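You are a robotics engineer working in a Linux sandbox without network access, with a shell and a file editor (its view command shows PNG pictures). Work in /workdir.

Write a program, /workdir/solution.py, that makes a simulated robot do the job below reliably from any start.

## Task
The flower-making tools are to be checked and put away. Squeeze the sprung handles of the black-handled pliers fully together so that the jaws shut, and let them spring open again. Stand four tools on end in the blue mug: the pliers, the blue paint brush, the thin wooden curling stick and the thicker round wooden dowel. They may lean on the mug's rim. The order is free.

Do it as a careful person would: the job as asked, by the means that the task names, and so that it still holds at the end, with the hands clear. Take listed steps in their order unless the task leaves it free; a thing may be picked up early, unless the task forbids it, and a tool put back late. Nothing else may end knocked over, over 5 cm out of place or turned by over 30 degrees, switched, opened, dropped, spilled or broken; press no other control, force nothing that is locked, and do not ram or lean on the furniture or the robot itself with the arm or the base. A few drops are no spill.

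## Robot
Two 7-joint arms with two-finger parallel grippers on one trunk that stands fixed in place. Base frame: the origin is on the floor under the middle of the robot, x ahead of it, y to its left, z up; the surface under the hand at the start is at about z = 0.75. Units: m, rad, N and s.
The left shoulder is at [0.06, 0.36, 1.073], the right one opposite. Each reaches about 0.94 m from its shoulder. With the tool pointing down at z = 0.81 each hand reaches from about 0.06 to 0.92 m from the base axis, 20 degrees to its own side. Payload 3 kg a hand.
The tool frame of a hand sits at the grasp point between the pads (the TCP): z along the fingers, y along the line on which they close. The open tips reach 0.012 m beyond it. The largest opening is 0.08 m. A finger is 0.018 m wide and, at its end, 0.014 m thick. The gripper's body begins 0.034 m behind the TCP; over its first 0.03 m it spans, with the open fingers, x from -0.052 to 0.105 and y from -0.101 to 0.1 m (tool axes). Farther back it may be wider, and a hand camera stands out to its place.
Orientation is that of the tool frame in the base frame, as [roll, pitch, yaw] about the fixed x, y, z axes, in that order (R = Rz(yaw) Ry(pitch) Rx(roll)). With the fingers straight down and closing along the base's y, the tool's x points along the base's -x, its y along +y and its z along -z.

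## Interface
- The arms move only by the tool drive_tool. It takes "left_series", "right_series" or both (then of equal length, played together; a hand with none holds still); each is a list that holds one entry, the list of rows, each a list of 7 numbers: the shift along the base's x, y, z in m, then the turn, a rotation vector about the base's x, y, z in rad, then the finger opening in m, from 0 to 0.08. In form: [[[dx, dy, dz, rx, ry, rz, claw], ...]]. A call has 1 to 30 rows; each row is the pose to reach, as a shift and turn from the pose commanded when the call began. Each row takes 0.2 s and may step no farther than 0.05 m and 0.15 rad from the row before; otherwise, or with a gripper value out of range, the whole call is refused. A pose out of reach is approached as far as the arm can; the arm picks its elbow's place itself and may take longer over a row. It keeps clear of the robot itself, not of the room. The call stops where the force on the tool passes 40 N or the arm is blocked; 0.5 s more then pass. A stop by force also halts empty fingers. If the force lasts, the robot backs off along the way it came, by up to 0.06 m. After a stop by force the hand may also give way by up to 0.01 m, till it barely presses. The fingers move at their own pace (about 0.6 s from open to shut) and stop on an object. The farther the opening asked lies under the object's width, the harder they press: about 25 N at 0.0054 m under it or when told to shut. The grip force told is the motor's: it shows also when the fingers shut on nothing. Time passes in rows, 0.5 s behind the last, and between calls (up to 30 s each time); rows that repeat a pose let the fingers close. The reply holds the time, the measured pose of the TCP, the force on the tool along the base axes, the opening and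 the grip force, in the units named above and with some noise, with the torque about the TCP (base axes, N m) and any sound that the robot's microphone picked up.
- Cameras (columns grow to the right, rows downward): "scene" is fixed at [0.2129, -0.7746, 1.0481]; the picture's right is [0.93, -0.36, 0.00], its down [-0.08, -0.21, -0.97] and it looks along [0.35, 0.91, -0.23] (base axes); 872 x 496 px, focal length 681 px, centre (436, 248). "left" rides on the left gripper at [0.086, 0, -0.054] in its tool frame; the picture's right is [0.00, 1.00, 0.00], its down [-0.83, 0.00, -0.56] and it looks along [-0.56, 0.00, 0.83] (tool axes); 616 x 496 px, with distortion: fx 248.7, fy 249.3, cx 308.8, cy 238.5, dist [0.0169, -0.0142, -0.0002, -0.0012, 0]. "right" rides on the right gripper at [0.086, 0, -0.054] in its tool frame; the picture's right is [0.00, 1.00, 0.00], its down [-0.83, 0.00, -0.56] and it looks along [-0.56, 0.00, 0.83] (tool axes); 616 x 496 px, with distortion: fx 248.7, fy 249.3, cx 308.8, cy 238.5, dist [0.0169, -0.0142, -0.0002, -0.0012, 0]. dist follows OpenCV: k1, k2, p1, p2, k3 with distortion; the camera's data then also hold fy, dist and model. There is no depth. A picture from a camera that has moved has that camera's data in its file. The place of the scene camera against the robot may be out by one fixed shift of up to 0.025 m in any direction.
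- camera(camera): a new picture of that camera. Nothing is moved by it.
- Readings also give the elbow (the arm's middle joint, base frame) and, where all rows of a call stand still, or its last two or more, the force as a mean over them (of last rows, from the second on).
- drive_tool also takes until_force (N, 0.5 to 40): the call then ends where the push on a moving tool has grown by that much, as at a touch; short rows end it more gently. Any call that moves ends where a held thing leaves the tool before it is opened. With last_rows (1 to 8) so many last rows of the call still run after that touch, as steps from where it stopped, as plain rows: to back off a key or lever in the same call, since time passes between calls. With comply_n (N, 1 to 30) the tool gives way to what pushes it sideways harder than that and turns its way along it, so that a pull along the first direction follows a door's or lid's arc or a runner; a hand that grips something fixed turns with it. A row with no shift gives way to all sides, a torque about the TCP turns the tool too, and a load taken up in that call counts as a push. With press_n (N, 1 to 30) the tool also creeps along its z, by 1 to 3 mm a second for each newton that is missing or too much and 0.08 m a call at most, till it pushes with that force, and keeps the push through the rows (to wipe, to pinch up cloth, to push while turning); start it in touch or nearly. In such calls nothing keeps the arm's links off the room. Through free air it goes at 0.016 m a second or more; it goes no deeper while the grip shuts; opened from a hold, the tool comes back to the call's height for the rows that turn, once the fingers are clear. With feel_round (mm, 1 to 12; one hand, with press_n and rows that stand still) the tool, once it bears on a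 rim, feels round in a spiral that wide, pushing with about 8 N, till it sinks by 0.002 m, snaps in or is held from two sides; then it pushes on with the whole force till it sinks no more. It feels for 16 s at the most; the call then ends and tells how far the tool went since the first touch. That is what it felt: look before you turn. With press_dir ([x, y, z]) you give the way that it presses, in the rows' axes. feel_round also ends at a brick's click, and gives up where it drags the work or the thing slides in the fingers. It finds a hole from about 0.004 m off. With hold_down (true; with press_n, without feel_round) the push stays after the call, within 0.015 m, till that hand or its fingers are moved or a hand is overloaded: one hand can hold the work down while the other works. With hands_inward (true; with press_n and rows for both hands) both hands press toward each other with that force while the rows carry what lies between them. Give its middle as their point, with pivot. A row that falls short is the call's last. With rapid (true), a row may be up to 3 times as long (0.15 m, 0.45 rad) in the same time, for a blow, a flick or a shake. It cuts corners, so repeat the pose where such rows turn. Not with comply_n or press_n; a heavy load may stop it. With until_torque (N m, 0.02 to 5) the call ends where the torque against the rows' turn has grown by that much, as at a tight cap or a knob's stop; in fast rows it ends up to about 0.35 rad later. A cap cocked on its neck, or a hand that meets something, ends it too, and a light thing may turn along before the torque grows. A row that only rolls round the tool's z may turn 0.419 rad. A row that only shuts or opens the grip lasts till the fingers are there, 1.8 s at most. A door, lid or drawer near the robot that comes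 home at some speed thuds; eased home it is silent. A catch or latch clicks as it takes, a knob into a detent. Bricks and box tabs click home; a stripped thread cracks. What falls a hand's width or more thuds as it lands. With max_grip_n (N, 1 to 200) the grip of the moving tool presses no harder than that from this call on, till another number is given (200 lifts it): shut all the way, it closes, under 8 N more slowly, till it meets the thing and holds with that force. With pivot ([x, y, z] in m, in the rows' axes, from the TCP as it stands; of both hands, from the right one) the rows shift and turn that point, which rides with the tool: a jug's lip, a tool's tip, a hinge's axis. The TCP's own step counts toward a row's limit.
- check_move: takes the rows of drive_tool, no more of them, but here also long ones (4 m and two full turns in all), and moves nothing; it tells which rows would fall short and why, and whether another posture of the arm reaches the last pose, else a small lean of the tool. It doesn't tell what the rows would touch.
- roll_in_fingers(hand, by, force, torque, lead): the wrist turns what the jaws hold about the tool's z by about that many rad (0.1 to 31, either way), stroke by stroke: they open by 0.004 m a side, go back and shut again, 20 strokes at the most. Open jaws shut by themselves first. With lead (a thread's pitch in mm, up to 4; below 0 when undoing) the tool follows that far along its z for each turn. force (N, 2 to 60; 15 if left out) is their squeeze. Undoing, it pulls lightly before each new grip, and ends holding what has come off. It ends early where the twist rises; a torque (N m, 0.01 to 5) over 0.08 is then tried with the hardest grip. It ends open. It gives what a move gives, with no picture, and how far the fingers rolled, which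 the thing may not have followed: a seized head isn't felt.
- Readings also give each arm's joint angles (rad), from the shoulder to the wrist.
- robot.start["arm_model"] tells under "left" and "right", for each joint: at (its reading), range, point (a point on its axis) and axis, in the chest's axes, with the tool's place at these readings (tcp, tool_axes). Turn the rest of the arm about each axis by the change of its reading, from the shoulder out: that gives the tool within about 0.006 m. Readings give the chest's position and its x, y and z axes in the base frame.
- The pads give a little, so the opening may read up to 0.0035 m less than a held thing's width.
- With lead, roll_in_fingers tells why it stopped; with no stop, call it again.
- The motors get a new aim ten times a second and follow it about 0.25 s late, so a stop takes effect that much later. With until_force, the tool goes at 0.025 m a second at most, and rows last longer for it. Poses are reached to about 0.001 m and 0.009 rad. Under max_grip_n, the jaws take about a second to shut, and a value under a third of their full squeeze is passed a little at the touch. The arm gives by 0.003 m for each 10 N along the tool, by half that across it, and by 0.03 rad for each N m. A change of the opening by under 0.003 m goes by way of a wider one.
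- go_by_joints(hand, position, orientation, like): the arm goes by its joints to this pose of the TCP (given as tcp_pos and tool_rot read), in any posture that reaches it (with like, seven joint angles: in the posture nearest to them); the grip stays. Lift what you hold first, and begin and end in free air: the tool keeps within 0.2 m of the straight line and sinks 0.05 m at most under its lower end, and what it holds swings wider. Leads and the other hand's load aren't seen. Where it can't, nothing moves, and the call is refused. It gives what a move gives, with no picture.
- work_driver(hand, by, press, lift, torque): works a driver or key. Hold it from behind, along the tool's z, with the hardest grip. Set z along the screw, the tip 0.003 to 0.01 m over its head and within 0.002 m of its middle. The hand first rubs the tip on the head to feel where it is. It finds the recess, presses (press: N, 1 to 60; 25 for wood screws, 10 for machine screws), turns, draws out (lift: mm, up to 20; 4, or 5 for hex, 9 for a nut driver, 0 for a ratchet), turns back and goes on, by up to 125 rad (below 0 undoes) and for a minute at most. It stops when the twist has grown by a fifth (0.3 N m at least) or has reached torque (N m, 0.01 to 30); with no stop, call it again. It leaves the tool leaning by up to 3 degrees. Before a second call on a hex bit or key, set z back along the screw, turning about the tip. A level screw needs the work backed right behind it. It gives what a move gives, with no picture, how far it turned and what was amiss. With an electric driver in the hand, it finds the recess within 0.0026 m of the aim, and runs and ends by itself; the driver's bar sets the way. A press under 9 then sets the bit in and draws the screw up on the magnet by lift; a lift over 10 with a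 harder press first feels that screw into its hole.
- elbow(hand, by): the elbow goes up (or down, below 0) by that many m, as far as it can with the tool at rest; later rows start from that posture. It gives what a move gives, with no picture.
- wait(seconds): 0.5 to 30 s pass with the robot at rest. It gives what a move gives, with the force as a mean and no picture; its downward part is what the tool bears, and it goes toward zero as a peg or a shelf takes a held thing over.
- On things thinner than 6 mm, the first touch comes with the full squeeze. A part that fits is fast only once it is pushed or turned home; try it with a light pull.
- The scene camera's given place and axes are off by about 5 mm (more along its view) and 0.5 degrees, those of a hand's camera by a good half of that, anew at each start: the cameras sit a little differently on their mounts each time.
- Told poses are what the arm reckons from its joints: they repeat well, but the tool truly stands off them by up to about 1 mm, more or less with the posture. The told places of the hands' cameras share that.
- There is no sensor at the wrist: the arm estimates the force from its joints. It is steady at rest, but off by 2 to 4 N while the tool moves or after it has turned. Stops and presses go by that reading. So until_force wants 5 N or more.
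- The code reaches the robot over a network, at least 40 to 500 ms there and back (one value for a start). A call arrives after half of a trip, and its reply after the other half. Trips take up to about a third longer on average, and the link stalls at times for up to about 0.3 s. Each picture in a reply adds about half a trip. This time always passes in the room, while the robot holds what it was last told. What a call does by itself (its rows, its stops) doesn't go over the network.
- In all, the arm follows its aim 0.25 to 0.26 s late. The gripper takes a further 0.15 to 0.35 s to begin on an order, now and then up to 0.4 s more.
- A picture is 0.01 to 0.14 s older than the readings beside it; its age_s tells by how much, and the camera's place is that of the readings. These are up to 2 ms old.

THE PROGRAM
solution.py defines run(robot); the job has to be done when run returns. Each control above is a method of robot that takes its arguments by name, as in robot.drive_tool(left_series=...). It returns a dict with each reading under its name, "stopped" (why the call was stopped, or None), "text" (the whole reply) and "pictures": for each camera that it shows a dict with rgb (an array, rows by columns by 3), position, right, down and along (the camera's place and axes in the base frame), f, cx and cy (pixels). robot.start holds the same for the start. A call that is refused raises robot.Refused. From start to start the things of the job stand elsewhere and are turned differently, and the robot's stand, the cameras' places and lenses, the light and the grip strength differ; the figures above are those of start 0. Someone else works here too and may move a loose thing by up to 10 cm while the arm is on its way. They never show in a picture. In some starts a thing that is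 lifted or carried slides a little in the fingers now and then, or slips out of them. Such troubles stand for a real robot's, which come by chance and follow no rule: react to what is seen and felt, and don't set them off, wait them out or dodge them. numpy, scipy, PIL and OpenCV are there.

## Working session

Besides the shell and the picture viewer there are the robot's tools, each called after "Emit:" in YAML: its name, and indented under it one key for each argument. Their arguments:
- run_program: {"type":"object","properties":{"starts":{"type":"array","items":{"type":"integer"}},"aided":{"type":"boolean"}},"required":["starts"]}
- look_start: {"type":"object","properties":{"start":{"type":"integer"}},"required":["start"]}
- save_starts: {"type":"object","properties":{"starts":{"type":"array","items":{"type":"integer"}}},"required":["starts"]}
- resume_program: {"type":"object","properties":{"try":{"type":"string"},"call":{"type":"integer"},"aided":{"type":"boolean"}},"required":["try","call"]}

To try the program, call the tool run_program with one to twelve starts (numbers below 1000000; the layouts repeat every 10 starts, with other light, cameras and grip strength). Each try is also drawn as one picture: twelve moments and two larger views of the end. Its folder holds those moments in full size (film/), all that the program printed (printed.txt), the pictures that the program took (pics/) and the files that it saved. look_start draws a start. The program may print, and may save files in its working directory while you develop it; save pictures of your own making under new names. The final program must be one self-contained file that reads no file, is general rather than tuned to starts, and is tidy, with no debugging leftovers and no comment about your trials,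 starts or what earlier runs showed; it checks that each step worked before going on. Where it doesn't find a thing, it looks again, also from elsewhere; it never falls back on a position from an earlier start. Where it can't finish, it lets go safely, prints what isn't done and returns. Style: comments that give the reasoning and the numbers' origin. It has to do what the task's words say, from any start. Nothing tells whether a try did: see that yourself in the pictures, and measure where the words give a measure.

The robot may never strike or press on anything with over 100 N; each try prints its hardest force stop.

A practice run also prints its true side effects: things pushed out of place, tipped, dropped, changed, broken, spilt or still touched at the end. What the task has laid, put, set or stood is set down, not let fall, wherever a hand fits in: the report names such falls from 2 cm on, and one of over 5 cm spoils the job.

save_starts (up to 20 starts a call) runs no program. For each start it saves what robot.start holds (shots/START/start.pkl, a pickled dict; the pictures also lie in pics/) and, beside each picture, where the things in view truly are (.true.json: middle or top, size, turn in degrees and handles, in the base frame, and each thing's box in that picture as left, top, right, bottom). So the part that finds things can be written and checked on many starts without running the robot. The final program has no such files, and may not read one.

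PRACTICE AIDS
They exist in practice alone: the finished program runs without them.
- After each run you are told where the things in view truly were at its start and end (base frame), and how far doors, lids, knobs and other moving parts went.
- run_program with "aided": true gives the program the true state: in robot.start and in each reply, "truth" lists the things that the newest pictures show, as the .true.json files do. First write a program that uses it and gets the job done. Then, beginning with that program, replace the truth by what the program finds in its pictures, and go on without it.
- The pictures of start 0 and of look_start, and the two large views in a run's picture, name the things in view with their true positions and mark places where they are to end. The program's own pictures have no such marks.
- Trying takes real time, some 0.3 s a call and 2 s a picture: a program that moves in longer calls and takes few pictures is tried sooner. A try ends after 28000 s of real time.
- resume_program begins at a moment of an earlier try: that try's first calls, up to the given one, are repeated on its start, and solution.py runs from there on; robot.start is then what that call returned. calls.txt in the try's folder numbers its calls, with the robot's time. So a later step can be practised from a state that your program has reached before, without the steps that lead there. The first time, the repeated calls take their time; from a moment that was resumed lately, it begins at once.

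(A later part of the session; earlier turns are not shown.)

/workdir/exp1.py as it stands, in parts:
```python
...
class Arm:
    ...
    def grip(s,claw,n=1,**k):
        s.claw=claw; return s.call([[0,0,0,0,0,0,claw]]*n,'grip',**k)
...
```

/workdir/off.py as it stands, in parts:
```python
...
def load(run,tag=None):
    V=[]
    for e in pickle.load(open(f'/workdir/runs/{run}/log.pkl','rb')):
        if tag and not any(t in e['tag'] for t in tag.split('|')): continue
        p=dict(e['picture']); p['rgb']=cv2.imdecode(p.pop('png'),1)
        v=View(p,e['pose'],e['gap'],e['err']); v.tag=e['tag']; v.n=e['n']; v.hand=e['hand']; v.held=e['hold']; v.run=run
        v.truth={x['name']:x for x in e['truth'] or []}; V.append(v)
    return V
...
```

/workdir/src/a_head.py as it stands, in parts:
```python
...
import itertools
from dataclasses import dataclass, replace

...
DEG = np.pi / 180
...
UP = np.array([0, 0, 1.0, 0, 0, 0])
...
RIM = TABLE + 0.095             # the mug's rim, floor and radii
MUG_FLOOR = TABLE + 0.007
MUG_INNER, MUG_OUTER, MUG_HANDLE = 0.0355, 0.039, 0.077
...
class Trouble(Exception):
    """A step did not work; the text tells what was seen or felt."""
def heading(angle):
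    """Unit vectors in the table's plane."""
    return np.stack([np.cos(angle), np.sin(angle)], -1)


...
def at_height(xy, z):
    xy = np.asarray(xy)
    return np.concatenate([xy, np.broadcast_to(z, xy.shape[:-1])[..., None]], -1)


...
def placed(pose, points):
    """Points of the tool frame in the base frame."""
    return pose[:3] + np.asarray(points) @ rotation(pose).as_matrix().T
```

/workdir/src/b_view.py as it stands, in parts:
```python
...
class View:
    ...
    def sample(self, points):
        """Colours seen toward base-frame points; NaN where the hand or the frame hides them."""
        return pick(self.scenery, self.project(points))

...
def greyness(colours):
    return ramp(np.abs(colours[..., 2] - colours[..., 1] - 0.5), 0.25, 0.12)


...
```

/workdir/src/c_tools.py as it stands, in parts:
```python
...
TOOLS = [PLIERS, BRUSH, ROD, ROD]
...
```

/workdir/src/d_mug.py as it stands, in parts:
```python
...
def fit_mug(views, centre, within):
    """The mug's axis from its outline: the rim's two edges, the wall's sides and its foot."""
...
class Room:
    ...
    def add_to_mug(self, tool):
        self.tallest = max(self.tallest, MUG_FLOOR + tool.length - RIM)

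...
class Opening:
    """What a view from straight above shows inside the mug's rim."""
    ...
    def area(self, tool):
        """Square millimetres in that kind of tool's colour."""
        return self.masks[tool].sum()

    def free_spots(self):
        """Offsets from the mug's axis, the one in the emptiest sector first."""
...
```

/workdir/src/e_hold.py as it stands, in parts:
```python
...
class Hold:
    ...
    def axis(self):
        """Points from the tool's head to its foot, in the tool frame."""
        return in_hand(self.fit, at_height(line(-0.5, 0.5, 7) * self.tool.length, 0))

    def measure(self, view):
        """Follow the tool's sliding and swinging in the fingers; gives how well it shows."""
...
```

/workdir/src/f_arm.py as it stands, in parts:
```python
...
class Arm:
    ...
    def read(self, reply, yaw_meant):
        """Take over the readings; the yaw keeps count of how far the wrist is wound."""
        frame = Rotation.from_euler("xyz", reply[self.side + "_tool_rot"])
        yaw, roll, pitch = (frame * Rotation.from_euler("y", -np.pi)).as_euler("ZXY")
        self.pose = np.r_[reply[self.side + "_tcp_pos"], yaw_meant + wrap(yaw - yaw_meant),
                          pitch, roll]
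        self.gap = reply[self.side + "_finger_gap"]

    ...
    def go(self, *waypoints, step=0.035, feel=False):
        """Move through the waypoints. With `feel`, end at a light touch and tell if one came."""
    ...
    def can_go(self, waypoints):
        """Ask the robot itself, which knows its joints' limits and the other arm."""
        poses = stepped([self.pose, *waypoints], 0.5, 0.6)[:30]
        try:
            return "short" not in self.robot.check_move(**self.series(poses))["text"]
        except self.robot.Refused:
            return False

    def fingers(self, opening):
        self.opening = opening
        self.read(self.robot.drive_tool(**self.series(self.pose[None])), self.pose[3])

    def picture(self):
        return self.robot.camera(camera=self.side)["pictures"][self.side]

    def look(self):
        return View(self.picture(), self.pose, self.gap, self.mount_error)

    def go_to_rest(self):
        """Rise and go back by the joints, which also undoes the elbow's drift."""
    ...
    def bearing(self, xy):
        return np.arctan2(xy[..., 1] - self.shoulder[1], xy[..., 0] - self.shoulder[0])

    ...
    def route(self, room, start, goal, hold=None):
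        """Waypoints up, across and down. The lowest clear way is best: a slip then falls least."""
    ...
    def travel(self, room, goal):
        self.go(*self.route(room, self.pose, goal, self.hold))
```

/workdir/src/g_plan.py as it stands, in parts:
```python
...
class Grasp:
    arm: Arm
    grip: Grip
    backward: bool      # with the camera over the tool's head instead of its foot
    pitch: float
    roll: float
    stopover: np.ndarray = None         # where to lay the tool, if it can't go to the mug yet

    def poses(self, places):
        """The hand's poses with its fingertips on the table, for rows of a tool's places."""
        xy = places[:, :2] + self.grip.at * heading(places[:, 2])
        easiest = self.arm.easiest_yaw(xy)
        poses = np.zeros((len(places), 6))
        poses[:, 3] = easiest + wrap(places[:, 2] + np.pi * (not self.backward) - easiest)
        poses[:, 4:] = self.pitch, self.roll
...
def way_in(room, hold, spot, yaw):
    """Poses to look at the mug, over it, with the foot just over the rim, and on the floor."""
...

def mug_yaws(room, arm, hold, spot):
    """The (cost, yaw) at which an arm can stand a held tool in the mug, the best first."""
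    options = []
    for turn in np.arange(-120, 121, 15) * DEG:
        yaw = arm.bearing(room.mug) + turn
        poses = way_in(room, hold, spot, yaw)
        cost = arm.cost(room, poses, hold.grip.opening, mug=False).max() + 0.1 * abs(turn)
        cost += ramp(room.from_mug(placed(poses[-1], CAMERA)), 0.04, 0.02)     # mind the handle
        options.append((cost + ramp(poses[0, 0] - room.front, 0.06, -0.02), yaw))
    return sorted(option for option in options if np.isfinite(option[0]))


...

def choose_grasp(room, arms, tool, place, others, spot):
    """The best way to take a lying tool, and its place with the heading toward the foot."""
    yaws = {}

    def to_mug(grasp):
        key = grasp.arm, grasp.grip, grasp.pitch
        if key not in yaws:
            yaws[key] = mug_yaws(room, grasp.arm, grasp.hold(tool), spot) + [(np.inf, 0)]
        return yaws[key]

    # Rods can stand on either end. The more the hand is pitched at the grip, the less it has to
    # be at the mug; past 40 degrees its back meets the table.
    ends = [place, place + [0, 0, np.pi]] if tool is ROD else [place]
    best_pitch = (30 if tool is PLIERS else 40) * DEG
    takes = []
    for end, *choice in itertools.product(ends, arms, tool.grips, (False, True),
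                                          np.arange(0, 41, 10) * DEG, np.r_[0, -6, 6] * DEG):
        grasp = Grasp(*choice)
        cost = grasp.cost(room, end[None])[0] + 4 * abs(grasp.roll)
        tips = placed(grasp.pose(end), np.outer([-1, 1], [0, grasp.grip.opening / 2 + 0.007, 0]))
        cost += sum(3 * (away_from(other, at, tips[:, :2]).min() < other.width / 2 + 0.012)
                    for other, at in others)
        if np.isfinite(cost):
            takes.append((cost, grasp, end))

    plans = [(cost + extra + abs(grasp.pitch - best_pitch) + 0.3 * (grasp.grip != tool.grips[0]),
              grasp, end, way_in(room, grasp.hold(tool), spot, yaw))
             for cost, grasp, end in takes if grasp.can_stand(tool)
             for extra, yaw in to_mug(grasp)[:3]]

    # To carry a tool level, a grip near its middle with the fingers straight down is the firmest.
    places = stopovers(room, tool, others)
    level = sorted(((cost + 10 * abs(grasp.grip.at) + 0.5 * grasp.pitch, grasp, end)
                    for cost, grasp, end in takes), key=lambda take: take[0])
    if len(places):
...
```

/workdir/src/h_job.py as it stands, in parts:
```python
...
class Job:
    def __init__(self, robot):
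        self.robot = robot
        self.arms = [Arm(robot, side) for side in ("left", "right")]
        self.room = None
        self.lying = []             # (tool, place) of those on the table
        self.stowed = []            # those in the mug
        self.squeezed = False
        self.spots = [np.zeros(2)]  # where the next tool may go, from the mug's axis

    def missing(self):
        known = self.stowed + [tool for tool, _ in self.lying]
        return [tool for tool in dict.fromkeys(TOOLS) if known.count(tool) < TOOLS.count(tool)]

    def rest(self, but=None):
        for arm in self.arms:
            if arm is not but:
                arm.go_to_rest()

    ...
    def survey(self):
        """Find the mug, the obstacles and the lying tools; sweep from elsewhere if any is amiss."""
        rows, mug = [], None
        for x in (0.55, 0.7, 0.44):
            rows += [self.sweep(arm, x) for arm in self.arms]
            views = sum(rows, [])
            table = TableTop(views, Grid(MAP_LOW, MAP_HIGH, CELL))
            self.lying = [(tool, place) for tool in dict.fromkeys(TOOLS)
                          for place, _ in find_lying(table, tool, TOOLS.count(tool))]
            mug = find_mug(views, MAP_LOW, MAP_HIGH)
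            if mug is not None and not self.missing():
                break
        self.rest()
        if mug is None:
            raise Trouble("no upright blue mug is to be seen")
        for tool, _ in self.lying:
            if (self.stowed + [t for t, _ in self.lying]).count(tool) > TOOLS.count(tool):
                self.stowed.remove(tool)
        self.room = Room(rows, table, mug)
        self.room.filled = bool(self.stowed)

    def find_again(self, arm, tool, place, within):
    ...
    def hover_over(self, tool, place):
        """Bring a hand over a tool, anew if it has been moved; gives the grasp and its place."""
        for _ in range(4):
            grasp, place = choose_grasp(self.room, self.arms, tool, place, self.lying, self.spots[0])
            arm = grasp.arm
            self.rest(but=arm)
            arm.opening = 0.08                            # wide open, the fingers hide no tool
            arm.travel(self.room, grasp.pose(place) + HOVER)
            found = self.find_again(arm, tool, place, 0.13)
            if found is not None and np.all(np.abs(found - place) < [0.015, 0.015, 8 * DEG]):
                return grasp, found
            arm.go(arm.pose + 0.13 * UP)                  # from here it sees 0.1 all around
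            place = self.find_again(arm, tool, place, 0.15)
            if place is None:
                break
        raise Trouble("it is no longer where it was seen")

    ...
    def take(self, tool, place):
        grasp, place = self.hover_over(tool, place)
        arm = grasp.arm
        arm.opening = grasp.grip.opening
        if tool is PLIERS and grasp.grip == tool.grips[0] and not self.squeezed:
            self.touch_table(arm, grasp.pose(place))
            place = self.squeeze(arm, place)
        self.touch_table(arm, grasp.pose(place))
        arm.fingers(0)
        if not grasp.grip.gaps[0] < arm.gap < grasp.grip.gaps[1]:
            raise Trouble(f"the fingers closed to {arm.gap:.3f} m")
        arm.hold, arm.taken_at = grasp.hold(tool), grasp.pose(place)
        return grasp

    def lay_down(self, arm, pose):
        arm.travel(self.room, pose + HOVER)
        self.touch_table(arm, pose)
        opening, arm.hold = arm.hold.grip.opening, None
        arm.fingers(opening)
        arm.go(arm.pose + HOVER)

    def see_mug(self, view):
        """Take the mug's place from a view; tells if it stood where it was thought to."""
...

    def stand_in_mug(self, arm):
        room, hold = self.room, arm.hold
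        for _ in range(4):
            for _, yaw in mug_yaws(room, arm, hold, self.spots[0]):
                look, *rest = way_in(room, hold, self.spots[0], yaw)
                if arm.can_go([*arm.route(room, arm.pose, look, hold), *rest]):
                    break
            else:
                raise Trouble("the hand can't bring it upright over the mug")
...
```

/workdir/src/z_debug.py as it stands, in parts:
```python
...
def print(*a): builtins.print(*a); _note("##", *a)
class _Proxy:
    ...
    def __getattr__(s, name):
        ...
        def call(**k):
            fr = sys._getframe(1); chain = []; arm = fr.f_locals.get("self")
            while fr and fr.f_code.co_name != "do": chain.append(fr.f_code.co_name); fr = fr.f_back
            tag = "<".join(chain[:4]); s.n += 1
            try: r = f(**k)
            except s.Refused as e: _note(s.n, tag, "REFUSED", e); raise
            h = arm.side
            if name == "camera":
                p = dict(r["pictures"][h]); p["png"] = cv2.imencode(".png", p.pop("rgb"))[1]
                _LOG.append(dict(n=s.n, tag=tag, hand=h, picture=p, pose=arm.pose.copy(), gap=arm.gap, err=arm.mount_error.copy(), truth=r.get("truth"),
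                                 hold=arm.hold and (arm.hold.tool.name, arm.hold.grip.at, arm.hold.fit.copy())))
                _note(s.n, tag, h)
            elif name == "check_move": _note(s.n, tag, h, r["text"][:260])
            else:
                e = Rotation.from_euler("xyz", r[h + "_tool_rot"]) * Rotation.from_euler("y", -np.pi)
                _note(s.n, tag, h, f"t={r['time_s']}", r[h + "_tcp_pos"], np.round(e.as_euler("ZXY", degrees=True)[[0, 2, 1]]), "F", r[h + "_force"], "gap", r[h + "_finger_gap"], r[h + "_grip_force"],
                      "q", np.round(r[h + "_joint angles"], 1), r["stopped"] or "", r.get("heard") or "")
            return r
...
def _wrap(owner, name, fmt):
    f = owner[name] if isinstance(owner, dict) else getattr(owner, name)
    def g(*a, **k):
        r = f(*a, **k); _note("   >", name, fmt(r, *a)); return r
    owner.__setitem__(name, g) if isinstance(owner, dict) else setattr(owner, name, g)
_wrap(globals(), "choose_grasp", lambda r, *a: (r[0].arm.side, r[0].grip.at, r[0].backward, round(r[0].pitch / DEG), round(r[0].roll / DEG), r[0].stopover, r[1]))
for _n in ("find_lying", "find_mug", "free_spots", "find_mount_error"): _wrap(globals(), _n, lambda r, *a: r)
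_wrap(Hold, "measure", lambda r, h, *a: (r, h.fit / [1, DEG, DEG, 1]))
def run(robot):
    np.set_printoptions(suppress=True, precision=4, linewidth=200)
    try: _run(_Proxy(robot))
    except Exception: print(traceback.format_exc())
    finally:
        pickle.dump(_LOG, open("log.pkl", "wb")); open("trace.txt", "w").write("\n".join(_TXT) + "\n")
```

```bash
cd /workdir && cat > ed.py <<'E'
def sub(f,a,b):
    f='/workdir/src/'+f; s=open(f).read(); assert s.count(a)==1,(f,a,s.count(a)); open(f,'w').write(s.replace(a,b))
def between(f,a,b,new):
    f='/workdir/src/'+f; s=open(f).read(); i=s.index(a); j=s.index(b,i) if b else len(s); open(f,'w').write(s[:i]+new+s[j:])
E
python3 - <<'E'
from ed import *
f='h_job.py'
sub(f,"""        self.spots = [np.zeros(2)]  # where the next tool may go, from the mug's axis
""","""        self.spots = [np.zeros(2)]  # where the next tool may go, from the mug's axis
        self.areas = dict.fromkeys(TOOLS, 0)      # how much of each kind last showed in the mug
        self.taken_at = None        # the pose of the last grip
        self.tried = []             # the grasps that have not brought their tool into the mug
""")
sub(f,"        self.room.filled = bool(self.stowed)\n","        for tool in self.stowed + self.missing():\n            self.room.add_to_mug(tool)\n")
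sub(f,"""            grasp, place = choose_grasp(self.room, self.arms, tool, place, self.lying, self.spots[0])
""","""            grasp, place = choose_grasp(self.room, self.arms, tool, place, self.lying, self.tried)
""")
sub(f,"        arm.hold, arm.taken_at = grasp.hold(tool), grasp.pose(place)","        arm.hold, self.taken_at = grasp.hold(tool), grasp.pose(place)")
sub(f,"""        grasp, place = self.hover_over(tool, place)
""","""        grasp, place = self.hover_over(tool, place)
        self.tried.append(grasp)
""")
between(f,"    def stand_in_mug","def run(robot)",'''    def approach_mug(self, arm):
        """Bring the held tool to where both it and the mug are seen; gives the yaw to go in at."""
        room, hold = self.room, arm.hold

        def reachable(yaw):
            look, *way = way_in(room, hold, self.spots[0], yaw)
            return arm.can_go([*arm.route(room, arm.pose, look, hold), *way])

        for _ in range(4):
            yaw = next(filter(reachable, (yaw for _, yaw in mug_yaws(room, arm, hold))), None)
            if yaw is None:
                break
            arm.travel(room, way_in(room, hold, self.spots[0], yaw)[0])
            view = arm.look()
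            hold.measure(view)
            if self.see_mug(view) and reachable(yaw):
                return yaw
        raise Trouble("the hand can't bring it upright over the mug")

    def lower_into_mug(self, arm, yaw):
        """Tells if the foot got down to the mug's floor; if not, the tool is drawn out again."""
        room, hold = self.room, arm.hold
        _, over, entry, _ = way_in(room, hold, self.spots[0], yaw)
        arm.travel(room, over)
        arm.go(entry, step=0.02)
        hold.measure(arm.look())
        _, over, entry, floor = way_in(room, hold, self.spots[0], yaw)
        arm.go(entry, step=0.01)
        # A foot that lands on the rim swings aside with too little force to be felt. A third of
        # the way down that shows, and the camera still sees the foot and the far wall behind it.
        if not arm.go(entry + (floor - entry) / 3, step=0.003, feel=True):
            view, foot = arm.look(), hold.axis()[-1]
            hold.measure(view)
            wall = room.mug[:2] + MUG_INNER * heading(yaw + np.linspace(-1.2, 1.2, 25))
            if (np.linalg.norm(hold.axis()[-1] - foot) < 0.02
                    and np.nansum(1 - greyness(view.sample(at_height(wall, RIM - 0.006)))) < 18):
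                if not arm.go(floor + 0.01 * UP, step=0.003, feel=True):
                    arm.go(floor - 0.005 * UP, step=0.0015, feel=True)
                if arm.pose[2] < floor[2] + 0.015:        # the foot's place is known to about 0.01
                    return True
        arm.go(arm.pose + UP * (over[2] - arm.pose[2]), step=0.015)
        return False

    def stand_in_mug(self, arm):
        for _ in range(4):
            if self.lower_into_mug(arm, self.approach_mug(arm)):
                arm.release()
                back = np.r_[placed(arm.pose, [0, 0, -0.045]), arm.pose[3:]]
                arm.go(back, back + 0.09 * UP, step=0.02)
                return
            self.spots.append(self.spots.pop(0))
        raise Trouble("it did not get down to the mug's floor")

    def seen_in_mug(self, tool, nearby=None):
        """Look straight into the mug, by preference with the hand that is there, for a new tool."""
        room, options = self.room, []
        room.add_to_mug(tool)
        for arm, turn in itertools.product(self.arms, np.arange(-90, 91, 30) * DEG):
            pose = np.array([0, 0, 0, arm.bearing(room.mug) + turn, 12 * DEG, 0])
            pose[:3] = np.r_[room.mug[:2], RIM + 0.22] - placed(pose, [0.086, 0, -0.054])
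            cost = arm.cost(room, pose[None], 0.08, mug=False)[0] + 0.1 * abs(pose[3] - arm.pose[3])
            options.append((cost + 0.7 * (arm is not nearby), arm, pose))
        _, arm, pose = min(options, key=lambda option: option[0])
        self.rest(but=arm)
        arm.opening = 0.08
        arm.travel(room, pose)
        view = arm.look()
        room.mug[:2], _ = fit_mug([view], room.mug[:2], 0.02)
        opening = Opening(view, room.mug)
        added = opening.area(tool) - self.areas[tool]
        self.spots, self.areas = opening.free_spots(), {t: opening.area(t) for t in TOOLS}
        return added > 40

    def put_away(self, tool, place):
        for _ in range(3):
            grasp = self.take(tool, place)
            if grasp.stopover is None:
                self.stand_in_mug(grasp.arm)
                self.stowed.append(tool)
                if not self.seen_in_mug(tool, grasp.arm):
                    raise Trouble("it doesn't show in the mug")
                self.tried.clear()
                return self.rest()
            place = grasp.stopover
            self.lay_down(grasp.arm, grasp.pose(place))
            self.rest()
        raise Trouble("no stopover brought it within reach of the mug")

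    def let_go(self):
        """Put back what a hand still holds, and bring both hands to rest."""
        patiently = contextlib.suppress(Trouble, self.robot.Refused)
        for arm in self.arms:
            for again in (False, True, True):
                with patiently:
                    if arm.hold and again:
                        arm.go_to_rest()
                    if arm.hold:
                        self.lay_down(arm, self.taken_at)
            with patiently:
                if arm.opening == 0:
                    arm.release()
                arm.go_to_rest()

    def do(self):
        for _ in range(5):
            try:
                self.survey()
                if not self.lying:
                    return
                while self.lying:
                    tool, place = self.lying.pop(0)
                    print(f"Putting away the {tool.name}.")
                    self.put_away(tool, place)
            except (Trouble, self.robot.Refused) as trouble:
                print(f"Trouble: {trouble}.")
                self.let_go()


''')
sub(f,"""        opening, arm.hold = arm.hold.grip.opening, None
        arm.fingers(opening)
""","""        arm.release()
""")
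f='f_arm.py'
sub(f,"    def picture(self):",'''    def release(self):
        """Open no wider than it takes, as other things may be near."""
        opening, self.hold = self.hold.grip.opening if self.hold else 1.5 * self.gap + 0.02, None
        self.fingers(min(0.08, opening))

    def picture(self):''')
f='g_plan.py'
sub(f,"def mug_yaws(room, arm, hold, spot):","def mug_yaws(room, arm, hold):")
sub(f,"poses = way_in(room, hold, spot, yaw)","poses = way_in(room, hold, np.zeros(2), yaw)")
sub(f,"def choose_grasp(room, arms, tool, place, others, spot):","def choose_grasp(room, arms, tool, place, others, tried):")
sub(f,"grasp.hold(tool), spot) + [(np.inf, 0)]","grasp.hold(tool)) + [(np.inf, 0)]")
sub(f,"way_in(room, grasp.hold(tool), spot, yaw)","way_in(room, grasp.hold(tool), np.zeros(2), yaw)")
sub(f,"+ 4 * abs(grasp.roll)\n","+ 4 * abs(grasp.roll)\n        cost += 0.15 * tried.count(grasp) ** 3            # once may be chance, twice hardly\n")
sub(f,"    stopover: np.ndarray = None         # where to lay the tool, if it can't go to the mug yet","    stopover: np.ndarray = field(default=None, compare=False)     # if it can't go to the mug yet")
sub('a_head.py',"dataclass, replace","dataclass, field, replace")
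f='z_debug.py'
sub(f,'"free_spots", "find_mount_error"): ','): ')
sub(f,'r["stopped"] or "", r.get("heard") or "")','r["stopped"] or "", r.get("heard") or "", [l for l in r["text"].split("\\n") if "short" in l or "reach" in l] or "")')
sub(f,"def run(robot):",'''_wrap(Opening, "free_spots", lambda r, o: (r[0], [int(o.area(t)) for t in TOOLS[:3]]))
_wrap(Job, "lower_into_mug", lambda r, j, arm, yaw: (r, "foot over floor", round(placed(arm.pose, arm.hold.axis()[-1])[2] - MUG_FLOOR, 4)))
def run(robot):''')
E
sed -i 's/L,np.zeros(2))/L,[])/; s/g.hold(t),np.zeros(2))/g.hold(t))/; s/room.filled=True/room.add_to_mug(t)/' /tmp/t6.py; python3 /tmp/t6.py
cat > /tmp/a2.py <<'E'
exec(open('/workdir/off.py').read())
V=[v for s in range(4) for v in load(f'007_start{s}','look_into_mug')]
for v in V:
    t=v.truth['spare mug']; c=np.array(t.get('top',t.get('centre'))[:2]); f,sc=fit_mug([v],c,0.02)
    o=Opening(v,f); print(v.run,v.n,[int(o.area(t)) for t in TOOLS[:3]],np.round(np.array(o.free_spots())[:2]*1e3).tolist())
E
python3 /tmp/a2.py; ./build.sh
```

```text
0 pliers left -0.044 False 30 0 None strain [0.] clr [0.029] [(0.16, -45)] 0.3s
0 paint  left -0.038 False 40 0 None strain [0.] clr [0.133] [(0.1, -45)] 0.4s
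0 wooden left -0.047 False 40 0 None strain [0.] clr [0.168] [(0.1, -45)] 0.7s
0 wooden left -0.047 False 40 0 None strain [0.437] clr [0.092] [(0.1, -45)] 0.8s
1 pliers right 0.018 True 0 0 [0.626 0.04  1.571] strain [0.] clr [0.055] [(0.08, 45)] 0.3s
1 paint  left -0.038 False 20 0 None strain [0.] clr [0.02] [(0.13, -60)] 0.3s
1 wooden left -0.047 False 40 0 None strain [0.] clr [0.207] [(0.11, -60)] 0.6s
1 wooden right 0 False 0 0 [ 0.546 -0.4    3.665] strain [0.] clr [0.032] [(0.45, 60)] 0.4s
2 pliers left -0.044 False 30 0 None strain [0.] clr [0.095] [(0.15, 30)] 0.2s
2 paint  right -0.038 False 40 0 None strain [0.466] clr [0.218] [(0.11, -60)] 0.3s
2 wooden right -0.047 False 30 0 None strain [0.483] clr [0.061] [(0.11, -60)] 0.5s
2 wooden right -0.047 False 30 0 None strain [0.] clr [0.026] [(0.11, -60)] 0.5s
3 pliers left -0.044 False 30 0 None strain [0.] clr [0.172] [(0.67, 0)] 0.3s
3 paint  right -0.038 False 30 0 None strain [0.319] clr [0.097] [(0.13, 75)] 0.4s
3 wooden right -0.047 False 40 0 None strain [0.] clr [0.227] [(0.13, 60)] 0.6s
3 wooden right -0.047 False 40 0 None strain [0.755] clr [0.094] [(0.13, 60)] 0.5s
4 pliers left -0.044 False 30 0 None strain [0.12] clr [0.059] [(0.1, 60)] 0.2s
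4 paint  left -0.038 False 40 0 None strain [0.289] clr [0.036] [(0.1, -60)] 0.5s
4 wooden left -0.047 False 30 0 None strain [0.] clr [0.144] [(0.1, -60)] 0.9s
4 wooden right -0.047 False 30 0 None strain [0.] clr [0.029] [(0.13, 75)] 0.9s
5 pliers right -0.044 False 30 0 None strain [0.] clr [0.102] [(0.18, 90)] 0.5s
5 paint  left -0.038 False 20 0 None strain [0.] clr [0.01] [(0.11, -60)] 0.5s
5 wooden left -0.047 False 40 0 None strain [0.] clr [0.084] [(0.1, -60)] 0.5s
5 wooden right -0.047 False 30 0 None strain [0.602] clr [0.006] [(0.18, 90)] 0.5s
6 pliers left -0.044 False 20 0 None strain [0.] clr [0.013] [(0.13, 60)] 0.3s
6 paint  right 0 False 0 0 [ 0.504 -0.16   3.665] strain [0.036] clr [0.033] [(0.1, -60)] 0.4s
6 wooden left -0.047 False 40 0 None strain [0.048] clr [0.091] [(0.11, 60)] 0.8s
6 wooden right -0.047 False 40 0 None strain [0.] clr [0.058] [(0.1, -60)] 0.8s
7 pliers left -0.044 False 20 0 None strain [0.] clr [0.017] [(0.11, -60)] 0.3s
7 paint  left -0.038 False 40 0 None strain [0.739] clr [0.064] [(0.1, -60)] 0.3s
7 wooden left -0.047 False 40 0 None strain [0.] clr [0.054] [(0.1, -60)] 0.6s
7 wooden right -0.047 False 40 0 None strain [0.] clr [0.047] [(0.21, 105)] 0.6s
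8 pliers right -0.044 False 30 0 None strain [0.] clr [0.114] [(0.1, -60)] 0.3s
8 paint  left 0 False 0 0 [0.634 0.32  1.571] strain [0.] clr [0.027] [(0.21, -45)] 0.3s
8 wooden left -0.047 False 40 0 None strain [0.] clr [0.026] [(0.09, -45)] 0.6s
8 wooden right -0.047 False 20 0 None strain [0.663] clr [0.087] [(0.1, -60)] 0.5s
9 pliers right -0.044 False 20 0 None strain [0.] clr [0.019] [(0.13, -60)] 0.5s
9 paint  left -0.038 False 40 0 None strain [0.] clr [0.097] [(0.1, -60)] 0.6s
9 wooden left -0.047 False 30 0 None strain [0.] clr [0.126] [(0.1, -60)] 0.5s
9 wooden right -0.025 False 0 -6 [ 0.71  -0.36   4.712] strain [0.679] clr [0.023] [(0.26, -45)] 0.4s
007_start0 170 [0, 218, 0] [[-9.0, 15.0], [-18.0, 0.0]]
007_start0 196 [0, 220, 198] [[-17.0, -3.0], [-6.0, -17.0]]
007_start0 222 [0, 203, 505] [[-9.0, -15.0], [-11.0, 14.0]]
007_start1 81 [80, 0, 58] [[-6.0, 17.0], [-17.0, 3.0]]
007_start1 107 [77, 245, 122] [[-17.0, -3.0], [17.0, 3.0]]
007_start1 150 [79, 310, 309] [[-17.0, -3.0], [-6.0, -17.0]]
007_start1 177 [62, 226, 624] [[-18.0, 0.0], [17.0, -3.0]]
007_start2 66 [88, 0, 104] [[6.0, 17.0], [-14.0, -11.0]]
007_start2 99 [84, 240, 88] [[6.0, 17.0], [-11.0, -14.0]]
007_start2 173 [36, 150, 501] [[6.0, 17.0], [-0.0, -18.0]]
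007_start2 201 [87, 142, 583] [[-3.0, 17.0], [-9.0, -15.0]]
007_start3 66 [80, 0, 86] [[3.0, 17.0], [-14.0, -11.0]]
007_start3 268 [83, 258, 315] [[9.0, -15.0], [-9.0, -15.0]]
007_start3 295 [63, 20, 628] [[6.0, -17.0], [-11.0, -14.0]]
1245 solution.py
```

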